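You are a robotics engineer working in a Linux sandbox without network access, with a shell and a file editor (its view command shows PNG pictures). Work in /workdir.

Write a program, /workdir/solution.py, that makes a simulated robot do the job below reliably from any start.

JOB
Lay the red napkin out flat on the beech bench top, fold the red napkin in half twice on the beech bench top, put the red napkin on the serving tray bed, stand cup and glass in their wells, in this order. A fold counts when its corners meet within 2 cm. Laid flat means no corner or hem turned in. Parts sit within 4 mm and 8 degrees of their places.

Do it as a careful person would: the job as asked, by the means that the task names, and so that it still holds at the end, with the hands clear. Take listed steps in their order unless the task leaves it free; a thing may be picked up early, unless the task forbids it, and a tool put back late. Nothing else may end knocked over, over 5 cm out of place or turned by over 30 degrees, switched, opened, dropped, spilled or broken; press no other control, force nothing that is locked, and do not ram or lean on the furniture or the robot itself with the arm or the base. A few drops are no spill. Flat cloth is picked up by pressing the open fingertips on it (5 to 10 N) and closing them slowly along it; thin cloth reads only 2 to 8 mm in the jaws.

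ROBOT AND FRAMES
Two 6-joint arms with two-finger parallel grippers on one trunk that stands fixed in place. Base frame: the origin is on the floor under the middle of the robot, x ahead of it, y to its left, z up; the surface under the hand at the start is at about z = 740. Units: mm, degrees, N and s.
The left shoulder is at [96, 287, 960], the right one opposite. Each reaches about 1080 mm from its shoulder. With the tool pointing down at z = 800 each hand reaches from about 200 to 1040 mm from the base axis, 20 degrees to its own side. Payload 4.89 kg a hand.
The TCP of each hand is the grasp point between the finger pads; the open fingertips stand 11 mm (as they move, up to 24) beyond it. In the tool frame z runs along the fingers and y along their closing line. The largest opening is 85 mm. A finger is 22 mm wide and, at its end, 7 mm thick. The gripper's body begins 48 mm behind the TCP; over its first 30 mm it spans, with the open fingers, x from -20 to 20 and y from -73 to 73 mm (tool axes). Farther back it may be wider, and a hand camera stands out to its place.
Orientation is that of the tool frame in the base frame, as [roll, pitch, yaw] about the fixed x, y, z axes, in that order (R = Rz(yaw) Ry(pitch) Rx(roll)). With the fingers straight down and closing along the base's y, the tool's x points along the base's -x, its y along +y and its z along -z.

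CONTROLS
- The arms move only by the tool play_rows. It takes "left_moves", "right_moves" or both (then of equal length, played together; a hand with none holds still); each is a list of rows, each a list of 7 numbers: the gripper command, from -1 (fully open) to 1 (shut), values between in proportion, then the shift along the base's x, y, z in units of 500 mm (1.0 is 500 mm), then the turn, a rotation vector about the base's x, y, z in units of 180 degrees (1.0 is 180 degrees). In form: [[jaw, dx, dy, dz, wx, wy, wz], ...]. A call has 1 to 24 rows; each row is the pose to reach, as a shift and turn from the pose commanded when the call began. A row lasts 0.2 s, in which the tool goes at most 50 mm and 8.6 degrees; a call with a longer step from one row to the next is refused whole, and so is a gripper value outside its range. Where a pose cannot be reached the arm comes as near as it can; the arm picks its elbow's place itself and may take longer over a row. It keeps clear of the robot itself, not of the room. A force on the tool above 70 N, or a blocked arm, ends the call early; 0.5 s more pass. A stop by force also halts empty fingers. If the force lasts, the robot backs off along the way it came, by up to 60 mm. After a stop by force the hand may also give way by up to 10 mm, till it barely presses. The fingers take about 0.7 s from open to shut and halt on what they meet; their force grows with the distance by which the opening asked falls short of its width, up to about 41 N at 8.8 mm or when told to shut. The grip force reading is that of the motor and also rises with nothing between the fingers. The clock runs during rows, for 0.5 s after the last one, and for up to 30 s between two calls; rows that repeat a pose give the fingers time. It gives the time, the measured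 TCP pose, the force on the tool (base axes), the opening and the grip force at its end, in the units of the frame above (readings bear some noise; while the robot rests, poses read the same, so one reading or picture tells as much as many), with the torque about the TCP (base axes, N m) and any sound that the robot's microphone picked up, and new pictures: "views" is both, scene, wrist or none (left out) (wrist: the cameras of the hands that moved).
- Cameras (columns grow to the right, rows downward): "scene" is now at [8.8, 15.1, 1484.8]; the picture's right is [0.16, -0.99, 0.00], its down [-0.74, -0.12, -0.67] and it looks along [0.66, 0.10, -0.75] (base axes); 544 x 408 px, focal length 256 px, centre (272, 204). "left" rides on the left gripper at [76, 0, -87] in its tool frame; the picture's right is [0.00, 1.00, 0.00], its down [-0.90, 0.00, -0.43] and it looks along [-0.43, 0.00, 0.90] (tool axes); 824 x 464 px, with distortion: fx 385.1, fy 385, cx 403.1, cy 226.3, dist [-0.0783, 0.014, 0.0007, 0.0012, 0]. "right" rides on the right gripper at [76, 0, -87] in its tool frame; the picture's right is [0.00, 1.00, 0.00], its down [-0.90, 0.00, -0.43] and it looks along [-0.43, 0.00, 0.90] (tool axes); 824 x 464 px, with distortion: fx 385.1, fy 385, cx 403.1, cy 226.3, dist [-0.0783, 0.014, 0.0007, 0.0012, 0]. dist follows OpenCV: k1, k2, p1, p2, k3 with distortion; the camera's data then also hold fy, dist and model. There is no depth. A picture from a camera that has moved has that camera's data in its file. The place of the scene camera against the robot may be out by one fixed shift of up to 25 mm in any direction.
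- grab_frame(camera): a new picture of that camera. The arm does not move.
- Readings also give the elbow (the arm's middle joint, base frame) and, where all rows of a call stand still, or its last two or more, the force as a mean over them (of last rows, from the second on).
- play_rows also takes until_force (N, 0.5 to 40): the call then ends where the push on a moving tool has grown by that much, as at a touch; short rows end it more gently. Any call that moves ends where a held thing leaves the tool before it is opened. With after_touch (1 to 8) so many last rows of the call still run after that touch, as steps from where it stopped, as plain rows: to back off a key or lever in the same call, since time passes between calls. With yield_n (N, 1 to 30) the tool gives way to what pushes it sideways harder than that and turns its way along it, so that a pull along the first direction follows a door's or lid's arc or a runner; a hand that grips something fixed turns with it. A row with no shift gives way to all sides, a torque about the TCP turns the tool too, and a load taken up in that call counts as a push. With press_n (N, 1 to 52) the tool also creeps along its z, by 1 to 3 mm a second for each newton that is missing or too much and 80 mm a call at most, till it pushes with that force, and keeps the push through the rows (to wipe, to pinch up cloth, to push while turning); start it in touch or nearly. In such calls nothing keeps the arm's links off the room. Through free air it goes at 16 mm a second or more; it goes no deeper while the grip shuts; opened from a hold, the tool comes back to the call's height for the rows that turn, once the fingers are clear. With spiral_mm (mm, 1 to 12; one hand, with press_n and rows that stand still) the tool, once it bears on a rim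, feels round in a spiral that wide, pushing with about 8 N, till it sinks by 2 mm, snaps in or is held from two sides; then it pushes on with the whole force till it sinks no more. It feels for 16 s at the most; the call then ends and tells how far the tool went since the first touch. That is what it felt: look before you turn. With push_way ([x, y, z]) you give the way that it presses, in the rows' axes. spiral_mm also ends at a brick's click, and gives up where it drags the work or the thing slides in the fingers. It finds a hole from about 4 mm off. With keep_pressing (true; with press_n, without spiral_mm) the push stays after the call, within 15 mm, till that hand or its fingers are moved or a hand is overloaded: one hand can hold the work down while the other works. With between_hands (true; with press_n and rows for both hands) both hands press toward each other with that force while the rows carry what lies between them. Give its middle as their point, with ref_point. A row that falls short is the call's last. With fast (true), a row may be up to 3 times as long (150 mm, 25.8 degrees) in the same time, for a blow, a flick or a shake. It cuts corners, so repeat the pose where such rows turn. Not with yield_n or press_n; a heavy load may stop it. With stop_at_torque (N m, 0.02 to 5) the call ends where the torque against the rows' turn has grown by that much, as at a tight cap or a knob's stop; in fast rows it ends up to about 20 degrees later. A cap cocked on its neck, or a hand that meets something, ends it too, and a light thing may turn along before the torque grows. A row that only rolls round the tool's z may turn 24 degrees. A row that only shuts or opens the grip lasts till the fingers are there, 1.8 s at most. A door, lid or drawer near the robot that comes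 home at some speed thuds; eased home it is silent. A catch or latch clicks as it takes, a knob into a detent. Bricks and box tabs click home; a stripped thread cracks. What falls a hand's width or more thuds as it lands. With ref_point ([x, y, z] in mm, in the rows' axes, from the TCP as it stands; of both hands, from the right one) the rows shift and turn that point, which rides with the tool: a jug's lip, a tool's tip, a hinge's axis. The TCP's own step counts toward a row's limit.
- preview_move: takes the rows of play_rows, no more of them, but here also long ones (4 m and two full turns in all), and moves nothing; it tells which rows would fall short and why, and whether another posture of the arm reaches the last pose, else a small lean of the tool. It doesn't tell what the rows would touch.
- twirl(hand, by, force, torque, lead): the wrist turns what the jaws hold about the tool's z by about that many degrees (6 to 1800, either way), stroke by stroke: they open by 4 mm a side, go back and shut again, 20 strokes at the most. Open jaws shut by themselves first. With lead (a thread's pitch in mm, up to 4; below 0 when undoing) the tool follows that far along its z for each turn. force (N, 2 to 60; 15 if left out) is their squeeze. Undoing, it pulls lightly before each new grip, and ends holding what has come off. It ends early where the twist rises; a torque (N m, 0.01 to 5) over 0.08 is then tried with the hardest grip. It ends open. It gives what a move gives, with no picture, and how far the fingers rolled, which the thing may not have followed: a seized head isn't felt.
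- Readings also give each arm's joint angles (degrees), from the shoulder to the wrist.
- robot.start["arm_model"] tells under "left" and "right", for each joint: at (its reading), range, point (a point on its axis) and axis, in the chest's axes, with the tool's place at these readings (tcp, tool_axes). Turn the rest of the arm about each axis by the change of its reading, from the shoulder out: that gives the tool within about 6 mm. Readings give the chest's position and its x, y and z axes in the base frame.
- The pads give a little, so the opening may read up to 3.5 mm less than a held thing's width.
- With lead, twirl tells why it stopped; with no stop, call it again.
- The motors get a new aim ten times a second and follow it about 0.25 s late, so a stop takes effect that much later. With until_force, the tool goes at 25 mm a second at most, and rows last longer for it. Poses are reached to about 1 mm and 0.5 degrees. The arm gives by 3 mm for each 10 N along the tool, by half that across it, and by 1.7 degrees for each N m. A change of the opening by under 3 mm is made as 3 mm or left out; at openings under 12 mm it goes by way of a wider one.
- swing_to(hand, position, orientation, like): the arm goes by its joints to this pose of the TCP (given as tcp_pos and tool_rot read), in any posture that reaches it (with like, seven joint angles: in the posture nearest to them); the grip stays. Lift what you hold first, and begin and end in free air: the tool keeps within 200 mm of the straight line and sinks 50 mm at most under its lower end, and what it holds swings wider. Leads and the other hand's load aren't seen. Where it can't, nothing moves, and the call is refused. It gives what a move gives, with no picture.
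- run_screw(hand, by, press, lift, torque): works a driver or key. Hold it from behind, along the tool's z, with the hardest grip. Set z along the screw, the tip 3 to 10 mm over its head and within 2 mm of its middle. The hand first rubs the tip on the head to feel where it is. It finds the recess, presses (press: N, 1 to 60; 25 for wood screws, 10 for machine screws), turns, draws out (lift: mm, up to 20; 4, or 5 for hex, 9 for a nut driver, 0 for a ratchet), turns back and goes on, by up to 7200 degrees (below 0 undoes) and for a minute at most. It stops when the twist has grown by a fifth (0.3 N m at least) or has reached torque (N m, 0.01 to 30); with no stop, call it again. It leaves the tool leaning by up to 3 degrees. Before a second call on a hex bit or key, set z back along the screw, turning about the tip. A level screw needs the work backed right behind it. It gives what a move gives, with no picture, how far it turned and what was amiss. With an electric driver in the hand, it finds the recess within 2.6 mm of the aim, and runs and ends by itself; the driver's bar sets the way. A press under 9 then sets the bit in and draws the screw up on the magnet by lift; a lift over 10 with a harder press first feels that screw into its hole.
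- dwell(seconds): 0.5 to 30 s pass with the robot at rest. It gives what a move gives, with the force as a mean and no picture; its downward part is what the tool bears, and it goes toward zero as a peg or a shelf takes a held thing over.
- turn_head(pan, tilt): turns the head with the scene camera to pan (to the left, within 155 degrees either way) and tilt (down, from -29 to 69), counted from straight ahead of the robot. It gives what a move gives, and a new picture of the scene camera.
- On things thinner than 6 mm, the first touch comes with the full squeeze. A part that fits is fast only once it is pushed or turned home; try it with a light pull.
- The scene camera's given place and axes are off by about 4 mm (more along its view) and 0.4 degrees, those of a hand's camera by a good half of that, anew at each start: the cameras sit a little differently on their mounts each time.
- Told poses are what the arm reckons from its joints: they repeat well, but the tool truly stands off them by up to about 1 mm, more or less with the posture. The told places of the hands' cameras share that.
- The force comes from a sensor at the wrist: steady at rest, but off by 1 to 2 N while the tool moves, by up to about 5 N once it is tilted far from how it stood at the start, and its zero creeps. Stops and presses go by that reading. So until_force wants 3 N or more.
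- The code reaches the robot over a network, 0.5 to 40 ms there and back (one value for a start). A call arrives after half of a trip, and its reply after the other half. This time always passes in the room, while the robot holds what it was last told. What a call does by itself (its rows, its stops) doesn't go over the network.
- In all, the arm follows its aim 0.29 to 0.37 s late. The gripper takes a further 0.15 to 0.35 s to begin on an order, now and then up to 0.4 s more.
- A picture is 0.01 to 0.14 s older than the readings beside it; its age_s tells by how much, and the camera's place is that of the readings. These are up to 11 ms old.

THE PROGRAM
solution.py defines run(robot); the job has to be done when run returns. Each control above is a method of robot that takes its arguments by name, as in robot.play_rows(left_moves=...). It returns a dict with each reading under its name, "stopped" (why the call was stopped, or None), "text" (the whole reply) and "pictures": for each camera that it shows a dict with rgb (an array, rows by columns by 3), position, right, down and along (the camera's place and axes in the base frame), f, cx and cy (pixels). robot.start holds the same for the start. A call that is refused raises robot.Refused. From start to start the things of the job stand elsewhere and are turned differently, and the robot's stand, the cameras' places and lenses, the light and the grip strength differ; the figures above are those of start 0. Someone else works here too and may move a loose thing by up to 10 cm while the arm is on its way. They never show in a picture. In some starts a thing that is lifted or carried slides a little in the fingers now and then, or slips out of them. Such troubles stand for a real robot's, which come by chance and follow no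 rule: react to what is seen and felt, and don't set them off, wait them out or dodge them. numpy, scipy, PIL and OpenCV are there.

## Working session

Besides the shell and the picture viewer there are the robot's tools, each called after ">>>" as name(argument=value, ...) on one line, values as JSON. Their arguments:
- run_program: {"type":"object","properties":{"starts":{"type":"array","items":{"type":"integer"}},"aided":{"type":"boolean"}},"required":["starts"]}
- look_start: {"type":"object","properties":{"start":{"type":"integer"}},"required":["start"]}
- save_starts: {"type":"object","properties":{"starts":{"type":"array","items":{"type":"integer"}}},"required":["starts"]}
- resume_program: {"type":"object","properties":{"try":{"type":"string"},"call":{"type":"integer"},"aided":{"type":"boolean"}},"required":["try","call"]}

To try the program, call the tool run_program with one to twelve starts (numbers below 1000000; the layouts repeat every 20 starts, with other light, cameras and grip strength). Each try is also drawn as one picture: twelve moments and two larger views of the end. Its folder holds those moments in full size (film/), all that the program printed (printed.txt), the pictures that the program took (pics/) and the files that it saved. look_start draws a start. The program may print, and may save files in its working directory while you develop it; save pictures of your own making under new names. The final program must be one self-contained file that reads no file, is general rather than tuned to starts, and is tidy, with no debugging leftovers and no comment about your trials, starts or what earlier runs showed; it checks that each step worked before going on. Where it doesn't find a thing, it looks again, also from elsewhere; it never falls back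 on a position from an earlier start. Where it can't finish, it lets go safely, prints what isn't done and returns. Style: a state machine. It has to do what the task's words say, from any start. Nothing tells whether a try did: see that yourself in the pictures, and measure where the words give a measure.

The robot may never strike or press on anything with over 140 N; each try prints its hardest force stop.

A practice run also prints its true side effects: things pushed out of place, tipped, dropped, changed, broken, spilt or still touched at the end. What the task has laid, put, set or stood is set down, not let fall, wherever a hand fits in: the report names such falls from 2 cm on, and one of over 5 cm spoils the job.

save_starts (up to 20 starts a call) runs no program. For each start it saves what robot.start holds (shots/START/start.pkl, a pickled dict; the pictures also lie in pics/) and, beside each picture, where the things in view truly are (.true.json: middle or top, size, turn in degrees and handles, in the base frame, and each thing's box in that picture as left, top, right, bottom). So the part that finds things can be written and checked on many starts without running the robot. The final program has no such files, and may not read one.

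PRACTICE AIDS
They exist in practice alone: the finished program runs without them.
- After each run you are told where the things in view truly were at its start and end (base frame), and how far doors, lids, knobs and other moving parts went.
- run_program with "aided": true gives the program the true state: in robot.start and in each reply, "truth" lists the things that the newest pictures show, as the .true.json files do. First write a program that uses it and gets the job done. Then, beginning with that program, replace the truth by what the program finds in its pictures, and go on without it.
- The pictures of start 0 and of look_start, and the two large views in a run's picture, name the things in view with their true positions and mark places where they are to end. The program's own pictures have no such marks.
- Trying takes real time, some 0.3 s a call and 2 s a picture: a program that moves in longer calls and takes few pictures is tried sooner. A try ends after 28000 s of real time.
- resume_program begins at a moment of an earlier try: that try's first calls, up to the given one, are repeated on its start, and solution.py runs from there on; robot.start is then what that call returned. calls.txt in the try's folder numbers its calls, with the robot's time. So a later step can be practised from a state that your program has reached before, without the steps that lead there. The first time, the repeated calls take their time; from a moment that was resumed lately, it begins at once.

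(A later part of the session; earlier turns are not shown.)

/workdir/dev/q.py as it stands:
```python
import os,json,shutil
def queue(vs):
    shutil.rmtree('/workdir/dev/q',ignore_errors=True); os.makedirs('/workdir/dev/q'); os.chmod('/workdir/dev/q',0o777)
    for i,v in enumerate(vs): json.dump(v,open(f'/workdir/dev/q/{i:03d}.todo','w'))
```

```bash
cd /workdir; cat src/x_u.py src/x_t.py src/x_v.py src/x_z.py; cat dev/st.py; ls src dev
```

```text
def rel(E,tag,mid=(0,0),only=None):
    H=E.hands; H.call('grab_frame',camera='scene'); n=thing(H)
    if n is None: log('R',tag,'unseen'); return
    oc=np.array(n['own_corners'],float); D=cdist(oc,oc); r=(oc-[mid[0],mid[1],740]).astype(int)
    log('R',tag,(r if only is None else r[only]).tolist(),'pairs',np.sort(D[np.triu_indices(4,1)])[[0,1,5]].round(),'top',n['top_z']-740,'gaps',[H.gap(h) for h in HANDS])
    return oc
def tolerant(f):
    for _ in range(3):
        try: return f()
        except Setback as e: log('R stop',e)
CROPS=[]
def crop(H,h):
    CROPS.append(np.uint8(H.picture(h).rgb[:450,148:658,::-1])); CROPS[-1]=cv2.resize(np.uint8(255*(CROPS[-1]/255.)**0.7),(340,300),interpolation=cv2.INTER_AREA)
    cols=V.get('cols',4); ims=CROPS+[CROPS[0]*0]*(-len(CROPS)%cols)
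    cv2.imwrite('crops.png',np.vstack([np.hstack(ims[i:i+cols]) for i in range(0,len(ims),cols)]))
def keep(E,name,half,px=500):
    g=Grid.around(E.cloth.centre,half,2*half/px); m=Map(E.pics,g,3.)
    im=np.dstack([np.exp(m.mix(np.float32(v)))-6 for v in np.eye(3)[::-1]]).clip(0,255).astype(np.uint8); cv2.imwrite(name+'.png',im[::-1,::-1][:px,:px])
def see(E,name,height,half,cell=1.0):
    E.pics=[]; view=E.view
    E.view=lambda *a,**k: (E.pics.append(view(*a,**k)),E.pics[-1])[1]
    E.cloth=E.see_napkin(height=height,cell=cell); E.view=view; E.quad=Quad(E.cloth); keep(E,name,half); oc=rel(E,name)
    q=E.quad; log('R quad',q.sides,'blunt',q.bluntness,'dents',q.dents); return oc
def begin(E):
    for h,m in zip(HANDS,V['mount']): E.hands.mounting[h]=np.r_[m[:2],np.radians(m[2:])]
    E.oc('start')
def ready(E,h,p,op):
    H=E.hands; H.move({h:[at_height(p,5+0.19*norm(p[4:])-13*(op/85)**2.4)]},step=25.,short=True)
def close_on(E,h,op,to,f=6):
    gaps=[op]*5+list(np.linspace(op,max(to,12),int((op-max(to,12))/7)+2)[1:])+[to]*(2 if to else 6); E.hands.grip([h],gaps,press_n=f)
def scoop_poses(h,edge,n,side,a,gap,d,end):
    c,s=heading(a); P=lambda x,z: nearest_yaw(h,pose(edge+x*n,z,bearing(n)+side,a*n))
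    x,z=d+gap/2*c,(gap/2+7)*s+1
    return [P(x-90*s,z+90*c),P(x,z),P(*end)]
def take_edge(E,tip,u,v,ids):
    H=E.hands; op,to,ll=V.get('op',60),V.get('to',32),V.get('ll',32); edge=tip+(V.get('side',8)+op/2)*u
    L=nearest_yaw('left',pose(edge+V.get('D',40)*v,0,bearing(v),-ll*v)); gap=V.get('gap',44)
    w=scoop_poses('right',edge,v,90,V.get('a',45),gap,V.get('d',6),V.get('end',(24,20)))
    H.travel({'left':at_height(L,HOVER),'right':w[0]},gap=op); ready(E,'left',L,op); close_on(E,'left',op,to,V.get('f',6)); H.holding['left']='napkin'
    rel(E,'arched',tip,ids); crop(H,'left')
    H.move({'right':[w[1]]},step=15.,gap=gap,short=True); crop(H,'right')
    gaps=list(np.linspace(gap,12,5)[1:])+[0]*4; ts=np.clip(np.arange(8)/4,0,1)
    H.play({'right':[w[1]+t*(w[2]-w[1]) for t in ts]},{'right':gaps}); crop(H,'right'); H.holding.update(right='napkin',left=None)
    p=H.pose('left'); back=lambda d: p-np.r_[d*tool_axes(p)[:,2],0,0,0]
    tolerant(lambda: H.move({'left':[back(4)]*2+[back(90)]},gap=to+16,short=True,step=25)); rel(E,'gripped',tip,ids); crop(H,'right')
def fold2(E,oc):
    H=E.hands; order=np.argsort(oc[:,1]); ids=order[2:]; tip,goal=oc[ids,:2].mean(0),oc[order[:2],:2].mean(0)
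    u=unit(goal-tip); v=left_of(u)
    take_edge(E,tip,u,v,ids)
    a,b=np.array(V['spine'],float); op=V.get('ops',40); ends,ins=V.get('ends',18),V.get('ins',12)
    S=nearest_yaw('left',pose(a+ends*u-ins*v,0,bearing(u)))
    H.travel({'left':at_height(S,100)},gap=85); c=Cloth([H.picture('left')],E.layout.bench,Grid.around(a,70,1.),4)
    a2=a+u*((c.border(a-35*v,u)-a)@u)+v*((c.border(a+30*u,-v)-a)@v); log('R spine moved',a2-a)
    S=nearest_yaw('left',pose(a2+ends*u-ins*v,0,bearing(u),V.get('tilt',-5)*v))
    H.move({'left':[at_height(S,40)]},gap=op); ready(E,'left',S,op); crop(H,'left'); close_on(E,'left',op,0); H.holding['left']='napkin'; crop(H,'left'); now=rel(E,'both',tip,ids)
    b=b+now[order[:2],:2].mean(0)-goal; goal=now[order[:2],:2].mean(0); P=H.poses(); b2=V.get('b',40); aside=V.get('side',8)+V.get('op',60)/2
    last={'right':pose(goal+V.get('land',22)*v-aside*u,V.get('zr',14),P['right'][3]-180,b2*v),'left':pose(b-ends*u-ins*v,V.get('zl',12),P['left'][3]+V.get('yaw',180))}
    ways={h:[] for h in HANDS}
    for t,z,r in V.get('arc',[(0.08,35,0.03),(0.25,90,0.25),(0.48,150,0.5),(0.7,110,0.75),(0.92,45,0.97),(1,0,1)]):
        for h in HANDS:
            p=P[h]+r*(last[h]-P[h]); p[:3]=P[h][:3]+t*(last[h][:3]-P[h][:3]); p[2]=max(p[2],740+z); ways[h].append(p)
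    log('R free',Hands.is_free(P,ways),[(round(clearance(l,r)),Arm('left',l).is_possible(),Arm('right',r).is_possible()) for l,r in zip(ways['left'],ways['right'])])
    if min(clearance(l,r) for l,r in zip(ways['left'],ways['right']))<5: return
    H.move({h:w[:3] for h,w in ways.items()},step=25,short=True); rel(E,'top',goal)
    H.move({h:w[3:5] for h,w in ways.items()},step=25,short=True); rel(E,'near',goal); crop(H,'right')
    H.move({h:w[5:] for h,w in ways.items()},step=12,short=True); rel(E,'down',goal); crop(H,'right'); crop(H,'left')
    R=H.poses(); H.holding={h:None for h in HANDS}
    tolerant(lambda: H.play({'right':[shifted(R['right'],up=z) for z in (1,3,4,4)],'left':[shifted(R['left'],up=4)]*4},{'right':[14]*4,'left':[30]*4}))
    tolerant(lambda: H.move({'right':[shifted(R['right'],-25*v,8),shifted(R['right'],-45*v,70)],'left':[shifted(R['left'],up=40),shifted(R['left'],up=90)]},step=12,short=True))
    rel(E,'off',goal); crop(H,'right'); see(E,'f2',320,150); CROPS.append(cv2.resize(cv2.imread('f2.png'),(340,340))[20:320]); crop(H,'left')
def experiment(E,H):
    begin(E); fold2(E,rel(E,'f1'))
def free_corner(E,h,near,inward):
    c=Cloth([E.hands.picture(h)],E.layout.bench,Grid.around(near,90,1.),1.)
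    X=np.array([1.,0.]); side=c.border(near+(45,0),inward); hem=c.border(side+25*inward,X); side=c.border(hem+(22,0),inward)
    return np.array([hem[0],side[1]])
def fold1(E):
    H=E.hands; oc=see(E,'flat',430,240,1.5); quad=E.quad
    k=int(np.argmax([left_of(quad.along(k))[0] for k in range(4)])); along,inward=quad.along(k),left_of(quad.along(k))
    side,inset,op=V.get('side1',42),V.get('inset1',12),V.get('op1',40)
    points=[quad.on_side(k,s)+inset*inward for s in (side/quad.sides[k],1-side/quad.sides[k])]
    grips=pairs_of_grips(*points)[0]; log('R grips',grips)
    held=[int(np.argmin(np.linalg.norm(oc[:,:2]-grips[h][:2],axis=1))) for h in HANDS]
    free=[int(np.argmax(np.linalg.norm(oc[:,:2]-oc[i,:2],axis=1))) for i in held[::-1]]
    def diff(tag):
        H.call('grab_frame',camera='scene'); n=thing(H)
        if n is None: return
        o=np.array(n['own_corners'],float); log('R',tag,'free',(o[free]-[0,0,740]).round().tolist(),'held-free',(o[held]-o[free]).round().tolist(),'held-hand',[(o[i]-H.pose(h)[:3]).round().tolist() for i,h in zip(held,HANDS)],'top',n['top_z']-740)
    E.pinch(grips,op); diff('pinched')
    edge=E.layout.bench.low[0]; xh=edge+70; yc=V.get('yc',-26); first=middle_of(grips); turn=wrap(90-bearing(grips['left'][:2]-grips['right'][:2]))
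    st=lambda x,z: EdgeLay.stance(grips,np.array([x,yc]),z,turn)
    go=lambda ss,step: H.move({h:[s[h] for s in ss] for h in HANDS},step=step)
    go([EdgeLay.stance(grips,first,100,0),st(edge-25,385)],35); H.call('dwell',seconds=1.0); diff('hang')
    go([st(edge-25,200),st(xh+271,110)],25)
    go([st(xh+185,130)],25); diff('top')
    inw={'left':np.array([0,-1.]),'right':np.array([0,1.])}
    c={h:free_corner(E,h,np.array([xh,yc])-177*inw[h],inw[h]) for h in HANDS}; log('R seen',c)
    at=lambda h,dx,z: within_reach(h,pose(c[h]+(dx,0)+V.get('ly',side-5)*inw[h],z,grips[h][3]+turn)); n=V.get('n',6)
    H.move({h:[at(h,135+n,135),at(h,55+n,55)] for h in HANDS},step=20); diff('low')
    log('R seen',{h:free_corner(E,h,c[h],inw[h]) for h in HANDS})
    H.move({h:[at(h,V.get('lx',25),V.get('lz',14))] for h in HANDS},step=12); diff('down')
    H.holding={h:None for h in HANDS}; P=H.poses(); o=V.get('o1',30)
    tolerant(lambda: H.play({h:[P[h]]*4+[shifted(P[h],up=20),shifted(P[h],up=45)] for h in HANDS},{h:[12,20,o,o,o,o] for h in HANDS})); diff('off')
    oc=see(E,'f1',380,200)
    log('R corners',E.quad.corners.round().tolist()); return oc
def experiment(E,H):
    begin(E); fold1(E)
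def to_edge(E):
    H=E.hands; q=E.quad; k=int(np.argmax([left_of(q.along(k))[0] for k in range(4)])); C=q.corner(k+1)
    u=unit(q.along(k+2)-q.along(k)); v=-left_of(u); W=(q.sides[(k+1)%4]+q.sides[k-1])/2; L=q.sides[k]
    edge=E.layout.bench.low[0]; goal=np.array([edge-V.get('O',52),V.get('y0',-60)]); turn=wrap(V.get('az',28)-bearing(u))
    mid=C+L/2*u+W/2*v; mid2=goal+turned(mid-C,turn)
    st=lambda t,z: {h:within_reach(h,pose(mid+t*(mid2-mid)+turned(SIDE[h]*(L/2-V.get('pin',75))*u,t*turn),z,bearing(-SIDE[h]*u)+t*turn)) for h in HANDS}
    H.travel(st(0,HOVER),gap=V.get('pg',76)); H.move({h:[p] for h,p in st(0,-2).items()},step=25.,short=True); H.grip(HANDS,[V.get('pg',76)]*5,press_n=4)
    z=np.mean([height_of(p) for p in H.poses().values()]); ss=[st(t,z) for t in np.linspace(0,1,9)[1:]]
    log('R clear',[round(clearance(*s.values())) for s in ss],z)
    H.move({h:[s[h] for s in ss] for h in HANDS},step=14.,press_n=4,short=True); rel(E,'slid',goal)
    H.move({h:[at_height(p,HOVER)] for h,p in H.poses().items()},short=True); E.napkin_xy=mid2
    return goal,turned(u,turn),L,W
def fold2(E,oc):
    H=E.hands; order=np.argsort(oc[:,1]); ids=order[:2]; far=order[2:]
    C,u,L,W=to_edge(E); oc=see(E,'f1b',380,230); CROPS.append(cv2.resize(cv2.imread('f1b.png'),(340,340))[20:320]); c=E.cloth; v=-left_of(u)
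    a,b=[c.border(C+s*u,v) for s in (100,L-100)]; u=unit(b-a); v=-left_of(u); C=a+u*((c.border(a+(W-25)*v,u)-a)@u)
    q=E.quad; goal,gs=[q.corners[np.argmax(q.corners@(u+w*v))] for w in (-1,1)]; S0=c.border(C+30*u,-v)-30*u
    log('R C',C,'u',bearing(u),'goal',goal,gs,'S0',S0,'true',oc[ids,:2].mean(0),oc[far,:2].mean(0))
    edge=E.layout.bench.low[0]; x=edge-V.get('cl',23); hem=C+u*(x-C[0])/u[0]; a=V.get('a',45); gap=V.get('gap',66); n=np.array([0,-1.]); cs,sn=heading(a)
    def P(d,z,g):  # lower fingertip d inside the hem at height z
        back=13*(g/85)**2.4
        return pose(hem+(d+g/2*cs+back*sn)*n,z+g/2*sn-back*cs,-180,a*n)
    d,deep=V.get('d',20),V.get('deep',-36); op=V.get('ops',44); ends,ins=V.get('ends',18),V.get('ins',12)
    S=nearest_yaw('right',pose(S0+ends*u-ins*v,0,bearing(u)))
    log('R roll',Arm('left',P(d,deep,gap)).roll,Arm('left',P(d,deep,gap)).spare_reach(),clearance(P(d,deep,gap),at_height(S,HOVER)))
    H.travel({'left':P(-35,90,gap),'right':at_height(S,100)},gap=gap)
    H.move({'left':[P(-35,20,gap)]},short=True); crop(H,'left')
    t=H.move({'left':[P(-25,deep,gap),P(d,deep,gap)]},step=6.,short=True,until_force=8); log('R touched',t); crop(H,'left')
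    steps=[(deep/2,gap-8),(-6,gap-20),(0,30),(3,14),(5,0),(5,0),(5,0),(5,0)]
    H.play({'left':[P(d,z,g) for z,g in steps]},{'left':[g for z,g in steps]}); H.holding['left']='napkin'; crop(H,'left'); tip=H.pose('left')[:2]
    ug,vg=(tip-C)@u,(tip-C)@v; log('R grip',ug,vg); rel(E,'gripped',C,ids)
    H.move({'left':[shifted(H.pose('left'),V.get('give',14)*v,10)]},short=True)
    H.move({'right':[at_height(S,40)]},gap=op); ready(E,'right',S,op); close_on(E,'right',op,0); H.holding['right']='napkin'; crop(H,'right'); now=rel(E,'both',C,ids)
    log('R far moved',now[far,:2].mean(0)-oc[far,:2].mean(0)); P0=H.poses(); b2=V.get('b',50); az=bearing(v)+V.get('laz',15)
    last={'left':pose(goal+(vg+V.get('lv',0))*v-(ug+V.get('lu',0))*u,V.get('zr',14),az+90,b2*heading(az)),'right':pose(gs-ends*u-V.get('lands',24)*v,V.get('zl',14),P0['right'][3]-V.get('yaw',170))}
    ways={h:[] for h in HANDS}
    for t,z,r in V.get('arc',[(0.08,35,0.03),(0.25,90,0.25),(0.48,150,0.5),(0.7,105,0.75),(0.9,42,0.97),(1,0,1)]):
        for h in HANDS:
            p=P0[h]+r*(last[h]-P0[h]); p[:3]=P0[h][:3]+t*(last[h][:3]-P0[h][:3]); p[2]=max(p[2],740+z); p[:2]-=(h=='right')*V.get('slack',15)*min(1,8*r*(1-r))*v; ways[h].append(p)
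    log('R free',[(round(clearance(l,r)),int(Arm('left',l).is_possible()),int(Arm('right',r).is_possible())) for l,r in zip(ways['left'],ways['right'])])
    if min(clearance(l,r) for l,r in zip(ways['left'],ways['right']))<5: return
    H.move({h:w[:3] for h,w in ways.items()},step=25,short=True); rel(E,'top',goal)
    H.move({h:w[3:5] for h,w in ways.items()},step=25,short=True); rel(E,'near',goal); crop(H,'left'); crop(H,'right')
    H.move({h:w[5:] for h,w in ways.items()},step=12,short=True); rel(E,'down',goal); crop(H,'left'); crop(H,'right')
    R=H.poses(); H.holding={h:None for h in HANDS}; o=heading(az)
    tolerant(lambda: H.play({'left':[shifted(R['left'],up=z) for z in (1,3,4,4)],'right':[shifted(R['right'],up=4)]*4},{'left':[14]*4,'right':[30]*4}))
    tolerant(lambda: H.move({'left':[shifted(R['left'],-30*o,8),shifted(R['left'],-50*o,70)],'right':[shifted(R['right'],up=40),shifted(R['right'],up=90)]},step=12,short=True))
    rel(E,'off',goal); see(E,'f2',320,150); CROPS.append(cv2.resize(cv2.imread('f2.png'),(340,340))[20:320]); crop(H,'left')
def experiment(E,H):
    begin(E); oc=fold1(E) if V.get('f1',1) else see(E,'f1',380,200)
    CROPS.append(cv2.resize(cv2.imread('f1.png'),(340,340))[20:320]); fold2(E,oc)
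from q import queue
S5=dict(layout=[[382,-346],[1170,850],[686.6,371.6,264]],line=[[609.1,-16.7],[431.1,-16.3]])
def Q(base,*vs): queue([{**base,**v} for v in vs])
S5['mount']=[[-1.9,0.8,0.2,0.3],[0.1,-1.0,0.0,0.1]]
S5['spine']=[[615,151],[618,-205]]
dev:
a.txt
b.txt
cat.py
cr.py
cs.py
dm.py
e1.py
e10.py
e11.py
e2.py
e3.py
e4.py
e5.py
e6.py
e7.py
e8.py
e9.py
ed.py
geo.py
hp.py
lg.sh
lib0.py
m.png
m1.png
m2.png
mont.py
nap.png
o1.txt
o2.txt
pm.py
pp.py
q
q.py
rr.sh
scene0.png
scene1.png
sm.py
sn.py
st.py
t1.py
t10.py
t11.py
t12.py
t2.py
t3.py
t4.py
t5.py
t6.py
t7.py
t8.py
t9.py
vt.py

src:
a_motion.py
b_vision.py
c_plan.py
d_skills.py
dev.py
e_job.py
x_base.py
x_c1.py
x_common.py
x_e1.py
x_e2.py
x_e3.py
x_e4.py
x_e5.py
x_e6.py
x_f1.py
x_f2.py
x_f3.py
x_f4.py
x_f5.py
x_f6.py
x_g1.py
x_g2.py
x_g3.py
x_h.py
x_i1.py
x_k.py
x_k1.py
x_k2.py
x_m1.py
x_n.py
x_o.py
x_p1.py
x_p2.py
x_q.py
x_r.py
x_s.py
x_s1.py
x_t.py
x_u.py
x_v.py
x_w.py
x_y.py
x_z.py
x_z1.py
```

```bash
cd /workdir; cat dev/rr.sh dev/cs.py dev/q.py; ls; ls runs 2>/dev/null | tail -5; sh dev/rr.sh 95 96 2>&1 | tail -70
```

```text
#!/bin/sh
# rr.sh first last : result lines of resumed runs
for i in $(seq $1 $2); do for d in /workdir/runs/$(printf %03d $i)_start*; do echo "== $(basename $d) $(head -1 $d/log.txt | sed 's/.layout.: \[\[[^]]*\], \[[^]]*\], \[[^]]*\]\],\?//; s/.line.: \[\[[^]]*\], \[[^]]*\]\],\?//' | cut -c9-200)"; grep "^R\|SETBACK\|^clear" $d/log.txt | cut -c1-220; done; done
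import cv2,numpy as np,sys,glob
ims=[cv2.imread(glob.glob('/workdir/runs/%03d_start*/crops.png'%int(r))[0]) for r in sys.argv[1:]]
im=np.vstack(ims); cv2.imwrite('/workdir/dev/m.png',cv2.resize(im,None,fx=1.0,fy=1.0,interpolation=cv2.INTER_AREA))
import os,json,shutil
def queue(vs):
    shutil.rmtree('/workdir/dev/q',ignore_errors=True); os.makedirs('/workdir/dev/q'); os.chmod('/workdir/dev/q',0o777)
    for i,v in enumerate(vs): json.dump(v,open(f'/workdir/dev/q/{i:03d}.todo','w'))
__pycache__
build.sh
dev
pics
runs
shots
solution.py
src
src_bak1
src_bak2
start0
092_start5
093_start5
094_start5
095_start5
096_start5
== 095_start5 {  'mount': [[-1.9, 0.8, 0.2, 0.3], [0.1, -1.0, 0.0, 0.1]], 'spine': [[615, 151], [618, -205]], 'cols': 4}
R flat [[764, 156, 1], [408, 150, 1], [411, -200, 2], [764, -191, 1]] pairs [347. 350. 501.] top 9.0 gaps [85.2, 85.2]
R quad [352.5 350.7 345.1 356. ] blunt [5.2 2.4 3.1 3.8] dents [ 5.5  1.1 12.3 14.2]
R grips {'left': array([427.8, 110. , 740. , -90. ,   0. ,  -0. ]), 'right': array([ 427.9, -158.6,  740. ,   90. ,    0. ,    0. ])}
R pinched free [[750.0, 156.0, 1.0], [750.0, -191.0, 1.0]] held-free [[-337.0, -12.0, 8.0], [-343.0, -2.0, 0.0]] held-hand [[-15.0, 34.0, 8.0], [-21.0, -34.0, 0.0]] top 16.0
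R hang free [[386.0, 149.0, 56.0], [360.0, -189.0, 52.0]] held-free [[-43.0, -5.0, 333.0], [-20.0, -10.0, 333.0]] held-hand [[-14.0, 35.0, 7.0], [-17.0, -39.0, 1.0]] top 397.0
R top free [[488.0, 157.0, 3.0], [484.0, -191.0, 2.0]] held-free [[173.0, -14.0, 132.0], [171.0, -5.0, 129.0]] held-hand [[-14.0, 35.0, 5.0], [-20.0, -36.0, 0.0]] top 144.0
R seen {'left': array([480., 154.]), 'right': array([ 487., -194.])}
R low free [[487.0, 157.0, 3.0], [484.0, -191.0, 2.0]] held-free [[41.0, -5.0, 58.0], [43.0, 0.0, 54.0]] held-hand [[-14.0, 35.0, 6.0], [-21.0, -34.0, 2.0]] top 69.0
R seen {'left': array([484., 154.]), 'right': array([ 487., -194.])}
R down free [[482.0, 158.0, 3.0], [484.0, -191.0, 2.0]] held-free [[9.0, -6.0, 18.0], [9.0, 0.0, 11.0]] held-hand [[-14.0, 35.0, 6.0], [-19.0, -34.0, -2.0]] top 29.0
R off free [[482.0, 158.0, 3.0], [484.0, -191.0, 1.0]] held-free [[-2.0, -8.0, -1.0], [2.0, -5.0, 0.0]] held-hand [[-24.0, 32.0, -57.0], [-26.0, -39.0, -58.0]] top 17.0
R f1 [[482, 158, 3], [480, 150, 2], [486, -196, 1], [484, -191, 1]] pairs [  5.   8. 354.] top 17.0 gaps [85.2, 84.9]
R quad [172.6 357.8 175.5 362.6] blunt [1.1 5.9 6.6 2.9] dents [ 9.2 11.3  6.8  7.7]
R corners [[656.0, 155.0], [483.0, 157.0], [484.0, -201.0], [660.0, -208.0]]
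R pinched [[17, 5, 2], [13, 10, 2]] pairs [  5.   6. 354.] top 17.0 gaps [2.1, 44.1]
R q0 30 [122. -55.  65. -60.  -8.   6.] clear 35 53
R peel [[27, 6, 6], [13, 10, 3]] pairs [  5.  15. 354.] top 79.0 gaps [2.1, 84.9]
R q0 0 [113. -66.  83. -60.  -8.   6.] clear 41 52
R peel [[40, 4, 2], [12, 10, 3]] pairs [  5.  29. 354.] top 99.0 gaps [2.1, 84.9]
R q0 -20 [107. -74.  96. -60.  -8.   6.] clear 48 39
R peel [[43, 2, 7], [14, 10, 3]] pairs [  5.  30. 354.] top 113.0 gaps [2.1, 84.9]
R q0 -40 [101. -81. 108. -60.  -8.   6.] clear 37 26
R peel [[44, 0, 14], [15, 10, 6]] pairs [  5.  32. 354.] top 124.0 gaps [2.1, 84.9]
R q0 -60 [ 95. -88. 121. -60.  -8.   6.] clear 27 15
R peel [[44, -4, 25], [17, 9, 12]] pairs [  5.  33. 353.] top 137.0 gaps [2.1, 84.9]
== 096_start5 {  'mount': [[-1.9, 0.8, 0.2, 0.3], [0.1, -1.0, 0.0, 0.1]], 'spine': [[615, 151], [618, -205]], 'cols': 4, 'yc': -50}
R flat [[764, 156, 1], [408, 150, 1], [411, -200, 2], [764, -191, 1]] pairs [347. 350. 501.] top 9.0 gaps [85.2, 85.2]
R quad [352.3 350.  345.2 356.1] blunt [5.1 1.8 3.4 3.8] dents [ 5.4  1.  11.2 14.2]
R grips {'left': array([427.6, 110. , 740. , -89.7,   0. ,  -0. ]), 'right': array([ 429.1, -158.3,  740. ,   90.3,    0. ,    0. ])}
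R pinched free [[749.0, 158.0, 1.0], [750.0, -190.0, 1.0]] held-free [[-336.0, -15.0, 8.0], [-342.0, -2.0, 0.0]] held-hand [[-15.0, 33.0, 8.0], [-21.0, -34.0, 0.0]] top 16.0
R hang free [[385.0, 125.0, 55.0], [360.0, -214.0, 52.0]] held-free [[-44.0, -6.0, 333.0], [-21.0, -8.0, 331.0]] held-hand [[-16.0, 34.0, 6.0], [-18.0, -37.0, -0.0]] top 396.0
R top free [[451.0, 134.0, 3.0], [447.0, -214.0, 2.0]] held-free [[171.0, -16.0, 132.0], [169.0, -4.0, 128.0]] held-hand [[-15.0, 34.0, 5.0], [-21.0, -33.0, 0.0]] top 144.0
R seen {'left': array([444., 131.]), 'right': array([ 450., -217.])}
R low free [[451.0, 134.0, 3.0], [448.0, -214.0, 2.0]] held-free [[39.0, -5.0, 58.0], [41.0, 3.0, 54.0]] held-hand [[-15.0, 35.0, 6.0], [-22.0, -32.0, 1.0]] top 69.0
R seen {'left': array([448., 130.]), 'right': array([ 450., -217.])}
R down free [[447.0, 134.0, 3.0], [448.0, -214.0, 2.0]] held-free [[7.0, -6.0, 16.0], [6.0, 0.0, 10.0]] held-hand [[-15.0, 35.0, 5.0], [-20.0, -33.0, -2.0]] top 27.0
R off free [[447.0, 134.0, 4.0], [447.0, -214.0, 1.0]] held-free [[2.0, -6.0, -1.0], [1.0, -5.0, 0.0]] held-hand [[-20.0, 34.0, -56.0], [-27.0, -39.0, -59.0]] top 18.0
R f1 [[447, 134, 4], [449, 128, 3], [448, -219, 1], [447, -214, 1]] pairs [  5.   6. 353.] top 18.0 gaps [85.2, 85.2]
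R quad [357.8 175.5 361.  174.7] blunt [4.6 6.  2.7 1.4] dents [11.3  6.5  7.   6.8]
R corners [[446.0, 135.0], [447.0, -223.0], [622.0, -232.0], [621.0, 129.0]]
R clear [120, 120, 120, 119, 114, 105, 94, 80] -6.149908614852961
R slid [[294, 183, 3], [292, 176, 5], [11, -26, -11], [25, -24, -26]] pairs [  8.  21. 352.] top 17.0 gaps [76.8, 77.1]
R f1b [[624, 123, 3], [622, 116, 5], [342, -86, -13], [355, -84, -27]] pairs [  8.  19. 351.] top 17.0 gaps [85.2, 85.2]
R quad [304.7 182.8 363.4 177.5] blunt [7.9 0.6 2.4 2.1] dents [ 9.8 -6.4  7.8 10.6]
R C [334.  -90.5] u 34.32781652832423 goal [628.1 126.1] [725.6 -22.2] S0 [ 431.2 -233. ] true [348.5 -85. ] [623.  119.5]
R roll -137.47050664600496 185.46477306561331 58.611801631650536
R touched False
R grip 18.688296928722707 16.39521182997872
R gripped [[11, 17, 27], [18, 14, 23]] pairs [  7.   9. 341.] top 35.0 gaps [2.1, 66.3]
R both [[20, 4, 37], [28, 1, 34]] pairs [  9.   9. 343.] top 45.0 gaps [2.1, 12.0]
R far moved [-1.  -1.5]
R free [(36, 1, 1), (41, 1, 1), (45, 1, 1), (55, 1, 1), (52, 1, 1), (56, 0, 1)]
R top [[6, -2, 4], [2, -9, 5], [-145, -117, 174], [-144, -122, 173]] pairs [  5.   8. 256.] top 174.0 gaps [2.1, 2.1]
R near [[6, -2, 4], [3, -9, 5], [-43, -29, 59], [-38, -27, 58]] pairs [ 5.  8. 79.] top 62.0 gaps [2.7, 2.7]
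R down [[6, 0, 1], [2, -6, 2], [-15, -9, 29], [-13, -6, 30]] pairs [ 4.  7. 37.] top 34.0 gaps [2.1, 2.7]
R off [[11, 0, 1], [12, -5, 5], [3, -10, 5], [-4, -1, 17]] pairs [ 6. 10. 23.] top 21.0 gaps [14.1, 30.0]
R f2 [[640, 126, 1], [641, 121, 5], [632, 116, 5], [624, 125, 17]] pairs [ 6. 10. 23.] top 21.0 gaps [14.1, 85.2]
R quad [172.6 185.9 186.1 187.3] blunt [12.6  4.9  2.9 14.6] dents [14.   0.1  1.1 11.9]
```

View /workdir/runs/096_start5/crops.png

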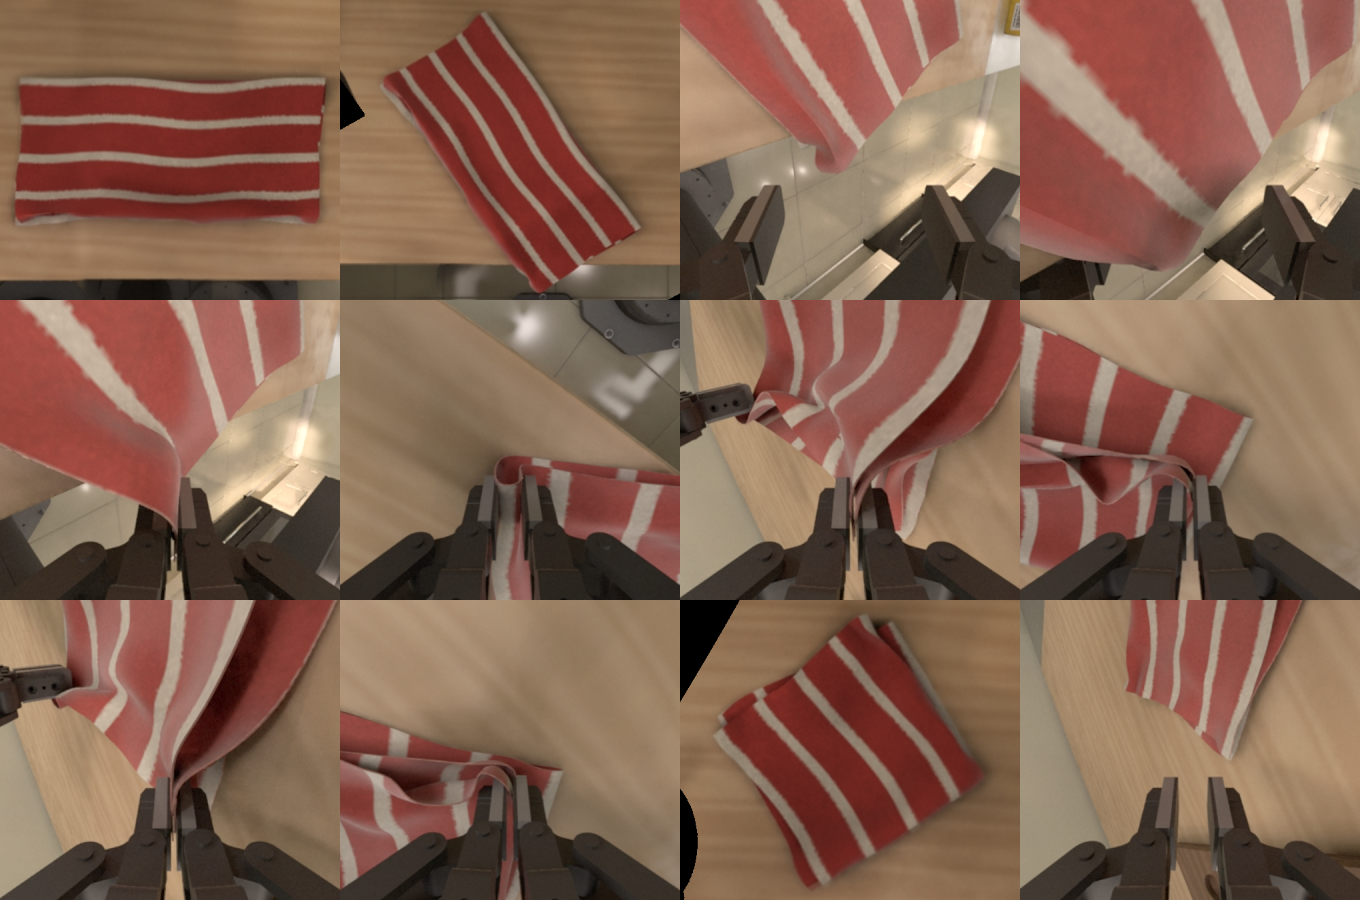

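```bash
cd /workdir; cat dev/sm.py dev/t5.py; for s in 5 11 1; do echo; grep -v "^  " runs/072_start$s/log.txt | grep "^variant\|^==\|^quad\|^T insp" | cut -c1-175 | head -30 | sed 's/corners.*//' ; done | head -80
```

```text
import sys,glob,re
# compact summary of logs: sm.py run [starts]
run=sys.argv[1]
for d in sorted(glob.glob(f'/workdir/runs/{run}_start*'),key=lambda d:int(d.split('start')[1])):
    s=d.split('start')[1]
    if len(sys.argv)>2 and s not in sys.argv[2:]: continue
    out=[]
    for l in open(d+'/log.txt'):
        w=l.split()
        if l.startswith('== '):
            n={'open_heap':'HEAP','hang_from_slant':'SL','hang_from_corners':'CO','relay':'RE','square_up':'SQ','first_fold':'F1','second_fold':'F2','serve_napkin':'TOW','serve_vessel':'V','smooth_corners':'SW','unfold':'UNF'}.get(w[1])
            if n: out.append(n)
            t=w[2]
        elif l.startswith('tail'): out.append('t'+w[-1])
        elif l.startswith('pinched'):
            g=re.findall(r'gap ([\d.-]+)',l); out.append('('+'/'.join(x for x in g if float(x)<20)+')')
        elif l.startswith('quad share'):
            f=lambda k:[float(x) for x in re.search(k+r' \[(.*?)\]',l).group(1).split()]
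            out.append(f"[{float(w[2]):.2f}"+(f" s{min(f('sides')):.0f} b{max(f('blunt')):.0f} d{max(f('dents')):.0f} x{max(f('diag'))-min(f('diag')):.0f}]" if float(w[2])>0.85 else ']'))
        elif l.startswith('T FOLD') or l.startswith('T SERVED'): out.append('<'+w[1][-1]+' '+' '.join(l.split('pairs')[1].strip(' []\n').split()[:3 if w[1]!='FOLD1' else 2])+'>')
        elif l.startswith('SETBACK'): out.append('!'+''.join(w[-2:])[:14] if 'stopped' not in l else '!slip' if 'held thing' in l else '!FORCE')
        elif l.startswith('vessel off') or l.startswith('served off'): out.append(' '.join(w[2:]))
    print(s,'T'+t+':',*out)
# kinematic mock: tests planning of the rough lays, views and parking in all layouts
from t4 import *
for f in ('d_skills.py','e_job.py'): exec(open('/workdir/src/'+f).read())
import vt
truth=show=lambda *a,**k: None
LOG=[]
def log(*a): LOG.append(a)
class Mock:
    class Refused(Exception): pass
    def __init__(s):
        s.state={'time_s':0.}
        for h,p in (('left',[653.4,440.3,1040.]),('right',[551.3,-101.3,1076.9])):
            s.state.update({h+'_tcp_pos':np.array(p),h+'_tool_rot':[180.,0,180.],h+'_finger_gap':85.,h+'_force':[0,0,0]})
        s.start=dict(s.state)
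    def play_rows(s,**k):
        for h in HANDS:
            if h+'_moves' in k:
                r=np.array(k[h+'_moves']); n=len(r)
                st=np.linalg.norm(np.diff(np.vstack([np.zeros(3),r[:,1:4]]),axis=0),axis=1).max()*500
                if st>50: raise s.Refused(f'step {st}')
                r=r[-1]
                s.state[h+'_tcp_pos']=s.state[h+'_tcp_pos']+r[1:4]*500
                R=Rotation.from_rotvec(r[4:]*np.pi)*Rotation.from_euler('xyz',s.state[h+'_tool_rot'],degrees=True)
                s.state[h+'_tool_rot']=R.as_euler('xyz',degrees=True); s.state[h+'_finger_gap']=max(2.,(1-r[0])*42.5)
        s.state['time_s']+=0.2*n+0.5
        return dict(s.state,stopped=None)
    def dwell(s,seconds): return dict(s.state,stopped=None)
Job.pick_edge=lambda s,h,c,pts,i: s.pick(h,[(pts[0]-i*c.o,left_of(c.o) if i==18 else c.o)],40)
class FakeCloth:
    def __init__(s,o): s.o=o
    def outward(s,p): return s.o
def mk(s):
    L,th=layout_of(s); J=Job(Mock()); J.layout=L; Arm.walls=L.bench.high; J.hands.picture=lambda h:(h,J.hands.pose(h)); J.confirm=lambda *a:None
    return J,th
if __name__=='__main__':
  for s in map(int,sys.argv[1:]):
    t0=time.time(); J,th=mk(s); out=[s]; H=J.hands
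    try:
        tip=np.array(th['red napkin']['own_corners'][0][:2]); J.holder='right'
        J.pick_edge('right',FakeCloth(heading(120)),[tip],18)
        for k in range(2):
            pk=other(J.holder); pl=J.lay_held(FROM_ONE_POINT,pk); out+=['|',desc(pl),LOG[-1][-1]]
            aim=pl.centre-(FROM_ONE_POINT.half-70)*pl.forward; h,p=J.view(aim,430.); out+=['v',round(norm(p[4:]))]
            tail=pl.centre-(FROM_ONE_POINT.half-20)*pl.forward
            if k==0 or s%2:
                J.pick_edge(pk,FakeCloth(-pl.forward),[tail],18); J.release([J.holder]); J.holder=pk
            if k==1 and s%2:
                pk=other(J.holder); pl=J.lay_held(FROM_ONE_POINT,pk); tail=pl.centre-(FROM_ONE_POINT.half-20)*pl.forward
        sd=left_of(pl.forward); 
        J.pick_edge(pk,FakeCloth(sd),[tail+100*pl.forward+45*sd],12)
        pl=J.lay_held(FROM_A_SLANT,pk); out+=['| slant',desc(pl),LOG[-1][-1]]; J.release([pk])
        aim=pl.centre-(FROM_A_SLANT.half-70)*pl.forward; h,p=J.view(aim,430.); out+=['v',round(norm(p[4:]))]
        J.pick_edge(pk,FakeCloth(-pl.forward),[pl.centre-(FROM_A_SLANT.half-30)*pl.forward],18)
        pl=J.lay_held(FROM_TWO_CORNERS,taut=320); out+=['| two',desc(pl)]
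    except Setback as e: out+=['SETBACK',e]
    print(*out,'t',round(H.reading['time_s']),'cpu',round(time.time()-t0,1),flush=True)

variant {'limit': 400, 'setbacks': 4, 'stop': 'serve_napkin', 'first': ['LL', 'FL']}
== survey 0.0
== prepare 4.0
== clear_workplace 47.4
== clear_workplace 76.1
== clear_workplace 119.7
== look_at_napkin 119.7
== inspect 119.7
quad share 0.356 sides [267.8 248.5 243.2  83. ] diag [284.3 301.6] blunt [ 3.  18.7  1.   2.1] dents [ 15.3 -11.2   5.5   1.3] 
T inspected t 125.0 [[718, -84, 741], [820, -265, 754], [783, -164, 754], [899, -204, 749]] open 0.36 top 783.0 pairs [ 99.9 103.9 217.3]
== open_heap 125.0
== inspect 160.6
quad share 0.764 sides [351.5 277.8 286.2 310.6] diag [437.3 427.2] blunt [ 3.5  2.2  7.8 18.8] dents [-1.  -0.6 30.4 20.4] 
T inspected t 166.5 [[802, 41, 751], [516, 187, 743], [510, -165, 741], [737, -141, 742]] open 0.76 top 776.0 pairs [193.5 228.3 395.5]
== relay 166.5
== inspect 195.1
quad share 0.988 sides [358.7 352.6 347.8 346.1] diag [499.9 493.6] blunt [2.3 3.5 1.4 2.5] dents [14.7 10.3  0.2 10.6] 
T inspected t 202.7 [[764, 156, 741], [411, 146, 746], [411, -200, 742], [764, -190, 741]] open 0.98 top 752.0 pairs [346.  346.  501.3]
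== square_up 202.7
== inspect 212.5
quad share 0.984 sides [351.8 350.5 345.2 354.6] diag [492.2 499.2] blunt [5.7 1.5 3.9 4. ] dents [ 3.9  2.4 11.7 14.1] 
T inspected t 217.2 [[764, 156, 741], [408, 150, 741], [411, -200, 742], [764, -191, 741]] open 0.99 top 749.0 pairs [347.  350.  501.3]
== smooth_
== inspect 225.2
quad share 0.989 sides [354.1 350.5 345.9 357.8] diag [496.1 499.7] blunt [5.3 1.7 4.  4.2] dents [ 5.   1.1 11.6 15. ] 
T inspected t 232.6 [[764, 156, 741], [408, 150, 741], [411, -200, 742], [764, -191, 741]] open 0.99 top 749.0 pairs [347.  350.  501.3]
== first_fold 232.6
== check_first_fold 258.9
== second_fold 263.3
== check_second_fold 299.9

variant {'limit': 400, 'setbacks': 4, 'stop': 'serve_napkin', 'first': ['O', 'FL'], 'taut': 335}
== survey 0.0
== prepare 4.2
== clear_workplace 47.2
== clear_workplace 74.7
== clear_workplace 91.8
== clear_workplace 126.1
== look_at_napkin 126.1
== inspect 126.1
quad share 0.362 sides [275.7 232.2 245.   83.6] diag [285.4 304.6] blunt [2.2 8.2 0.9 2.3] dents [ 2.5 -9.7  4.8  3. ] 
T inspected t 128.8 [[644, -189, 741], [734, -354, 754], [702, -262, 754], [816, -305, 748]] open 0.36 top 782.0 pairs [ 94.1  95.7 207.6]
== open_heap 128.8
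== inspect 164.8
quad share 0.791 sides [300.4 348.7 281.9 288. ] diag [406.8 452.7] blunt [3.4 4.6 0.8 4.6] dents [ 3.   3.3 -0.8  1.4] 
T inspected t 169.2 [[788, -74, 768], [481, 57, 742], [508, -288, 741], [730, -252, 742]] open 0.77 top 779.0 pairs [189.  224.9 396.8]
== relay 169.2
== inspect 196.6
quad share 0.987 sides [351.9 333.  349.8 345.7] diag [503.4 472.3] blunt [2.7 0.2 1.5 2.8] dents [13.1  6.1 -1.6 12. ] 
T inspected t 201.0 [[709, 72, 741], [368, -26, 742], [456, -362, 741], [794, -259, 741]] open 0.98 top 750.0 pairs [341.7 347.3 502.4]
== square_up 201.0
== inspect 209.9
quad share 1.001 sides [353.5 353.3 359.2 351. ] diag [494.1 507.7] blunt [0.6 5.4 2.5 5.6] dents [13.   3.4  1.7 14.4] 
T inspected t 214.8 [[704, 75, 741], [361, -22, 741], [458, -360, 741], [803, -264, 741]] open 0.99 top 746.0 pairs [351.6 353.2 503.9]
== smooth_
== inspect 230.5
quad share 1.002 sides [355.3 354.5 358.5 349. ] diag [493.9 508.2] blunt [0.4 6.3 1.9 5.2] dents [13.6  4.   1.3 14.3] 
T inspected t 235.2 [[704, 75, 741], [361, -22, 741], [458, -360, 741], [803, -264, 741]] open 0.99 top 746.0 pairs [351.6 353.2 503.9]
== square_up 235.2
== inspect 246.1
quad share 1.002 sides [356.  355.  361.  357.2] diag [501.7 508.9] blunt [2.2 5.6 3.2 4.3] dents [18.3  4.6  1.7 14.7] 

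variant {'limit': 400, 'setbacks': 4, 'stop': 'serve_napkin', 'first': ['R', 'LL'], 'shake': 1}
== survey 0.0
== prepare 4.5
== clear_workplace 47.0
== recover 57.1
== survey 59.5
== prepare 66.6
== clear_workplace 66.6
== recover 70.4
== survey 71.8
== prepare 75.8
== clear_workplace 75.8
== clear_workplace 112.1
== clear_workplace 147.5
== look_at_napkin 147.5
== inspect 147.5
quad share 0.36 sides [277.2 255.5 244.8  81.6] diag [285.2 311. ] blunt [ 2.8 17.5  0.4  2.5] dents [ 16.2 -10.9   7.3   2.5] 
```

```bash
cd /workdir; python3 dev/sm.py 072 | sed 's/F1.*//' | cut -c1-420; for d in runs/072_start*; do echo $(basename $d) $(head -1 $d/log.txt | grep -o "first.*") $(grep "^T insp" $d/log.txt | awk '{for(i=1;i<=NF;i++) if($i=="open") printf "%s/%d ",$(i+1),$(i+3)-740}'); done
```

```text
0 T416.3: [0.37] HEAP [0.37] HEAP (4.4/2.4) [0.72] RE (2.4/2.0) [0.83] RE (2.0/2.9) [0.99 s315 b12 d13 x16] RE (2.0/2.4) [1.00 s335 b3 d11 x2] SQ [1.02 s350 b12 d11 x8] SW [1.02 s350 b12 d13 x10] RE (2.0/2.0) [0.98 s330 b12 d11 x10] SW [0.98 s338 b10 d11 x7] RE (2.4/2.4)
1 T328.5: !hasmoved !itwas [0.36] HEAP (3.2/3.6) [0.49] HEAP (3.2/2.4) [0.96 s309 b5 d5 x12] RE (2.0/2.0) [0.98 s342 b5 d16 x1] 
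2 T408.2: [0.36] HEAP [0.36] HEAP (2.8/4.0) [0.71] RE (2.0/2.0) [0.80] RE (2.4/2.4) [0.98 s324 b4 d12 x13] RE (2.4/2.0) [0.97 s322 b13 d51 x4] RE (2.8/2.0) [0.99 s336 b3 d11 x7] SQ [1.00 s338 b4 d12 x3] 
3 T423.1: [0.36] HEAP (3.9/4.7) [0.48] HEAP (4.3/2.7) [0.90 s302 b12 d11 x15] RE (2.0/2.3) [0.98 s324 b2 d7 x4] RE (2.0/2.7) [0.98 s328 b5 d9 x10] RE (3.1/2.3) [0.98 s331 b4 d8 x13] SQ [0.97 s327 b4 d10 x15] RE (2.0/2.7) [0.98 s324 b4 d9 x2] RE (2.0/2.3) [0.99 s329 b4 d7 x3] RE (2.7/2.0)
4 T303.8: [0.37] HEAP [0.37] HEAP (4.1/1.9) [0.83] RE (2.2/1.9) [0.99 s343 b7 d13 x12] SW [1.00 s336 b7 d14 x1] 
5 T306.1: [0.36] HEAP (11.1/4.5) [0.76] RE (2.7/3.3) [0.99 s346 b4 d15 x6] SQ [0.98 s345 b6 d14 x7] SW [0.99 s346 b5 d15 x4] 
6 T412.9: !notfound !notfound [0.37] HEAP [0.37] HEAP (2.5/9.3) [0.49] HEAP (1.9/1.9) [0.84] RE (1.6/1.9) [0.92 s323 b17 d56 x52] RE (2.5/1.9) [0.97 s242 b4 d2 x60] RE (1.9/3.1) [0.96 s331 b3 d16 x42] SQ [0.98 s346 b5 d96 x18] RE (1.9/2.5) [0.95 s290 b8 d15 x10] RE (2.8/1.9)
7 T421.4: [0.36] HEAP (3.1/7.7) [0.72] RE (3.1/1.9) [0.84] RE (1.9/1.9) [0.97 s346 b12 d16 x12] SW [0.98 s302 b4 d13 x43] RE (1.9/2.9) [0.97 s305 b4 d11 x29] RE (2.4/2.4) [0.98 s349 b6 d15 x18] SW !allround [0.98 s348 b6 d14 x17] SQ [0.99 s356 b7 d16 x10] RE (1.9/2.9)
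8 T405.1: [0.37] HEAP [0.37] HEAP (2.1/5.2) [0.51] HEAP (2.3/1.6) [0.90 s312 b4 d58 x26] RE (2.3/2.3) [1.01 s346 b5 d11 x26] RE (2.1/2.1) [0.99 s338 b5 d13 x20] SW [1.00 s336 b7 d15 x10] RE (2.1/3.1) [1.01 s351 b4 d14 x16] SQ [1.02 s352 b6 d16 x0] SW [1.01 s341 b7 d15 x7] SQ [1.03 s356 b6 d16 x0] 
9 T411.5: !hasmoved !itwas [0.36] HEAP [0.37] HEAP (2.4/3.5) [0.49] HEAP (1.9/1.6) [0.81] RE (2.4/1.9) [0.93 s310 b16 d28 x33] RE (1.9/2.4) [0.97 s328 b10 d6 x3] RE (1.9/2.4) [0.97 s340 b7 d18 x4] SW [0.96 s342 b7 d14 x11] RE (1.9/2.4) [0.98 s332 b6 d6 x2] SW
10 T402.1: [0.37] HEAP [0.37] HEAP (4.7/2.9) [0.75] RE (2.3/2.1) [0.99 s340 b9 d16 x24] SW [0.88 s311 b9 d18 x19] RE (9.9/2.1) [1.00 s346 b7 d13 x12] SW !allround [1.01 s351 b14 d27 x28] RE (1.6/2.9) [1.00 s345 b7 d13 x12] SW
11 T423.9: [0.36] HEAP (5.9/2.3) [0.79] RE (2.3/3.5) [0.99 s333 b3 d13 x31] SQ [1.00 s351 b6 d14 x14] SW [1.00 s349 b6 d14 x14] SQ [1.00 s355 b6 d18 x7] RE (2.3/2.3) [0.99 s348 b7 d14 x6] SW !allround [0.99 s349 b8 d22 x6] RE (2.3/2.3) [1.00 s352 b6 d15 x1] SW [1.01 s353 b6 d16 x5] 
072_start0 first': ['LL', 'FL'], 'shake': 1} 0.36/39 0.36/37 0.7/28 0.81/22 0.96/19 0.99/15 1.0/12 1.0/12 0.96/15 0.96/15
072_start1 first': ['R', 'LL'], 'shake': 1} 0.36/39 0.49/32 0.95/28 0.99/18
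072_start10 first': ['O', 'FL'], 'taut': 335} 0.37/39 0.37/39 0.73/40 0.97/26 0.92/26 0.99/16 0.99/15 0.99/12
072_start11 first': ['O', 'FL'], 'taut': 335} 0.36/42 0.77/39 0.98/10 0.99/6 0.99/6 1.0/5 0.98/13 0.98/13 0.99/11 1.0/9
072_start2 first': ['O', 'FL'], 'shake': 1} 0.36/38 0.36/37 0.7/25 0.78/34 0.97/15 0.96/19 0.98/18 0.99/17
072_start3 first': ['R', 'LL']} 0.36/41 0.47/41 0.88/37 0.96/17 0.97/22 0.96/19 0.96/17 0.96/23 0.97/18
072_start4 first': ['O', 'FL'], 'taut': 335, 'shake': 1} 0.36/41 0.36/38 0.81/29 0.98/14 0.98/14
072_start5 first': ['LL', 'FL']} 0.36/43 0.76/36 0.98/12 0.99/9 0.99/9
072_start6 first': ['FR', 'R'], 'shake': 1} 0.37/42 0.37/40 0.49/39 0.84/29 0.92/24 0.97/14 0.96/17 0.99/14 0.93/18
072_start7 first': ['LL', 'FL'], 'shake': 1} 0.36/49 0.7/28 0.83/20 0.95/20 0.96/19 0.97/18 0.96/16 0.96/16 0.97/15
072_start8 first': ['FR', 'R']} 0.37/39 0.37/39 0.5/39 0.87/25 0.98/20 0.97/15 0.97/15 0.98/20 0.98/20 0.98/20 0.99/18
072_start9 first': ['FR', 'R'], 'shake': 1} 0.36/40 0.36/39 0.49/37 0.81/26 0.91/22 0.95/20 0.94/21 0.94/21 0.96/19
```

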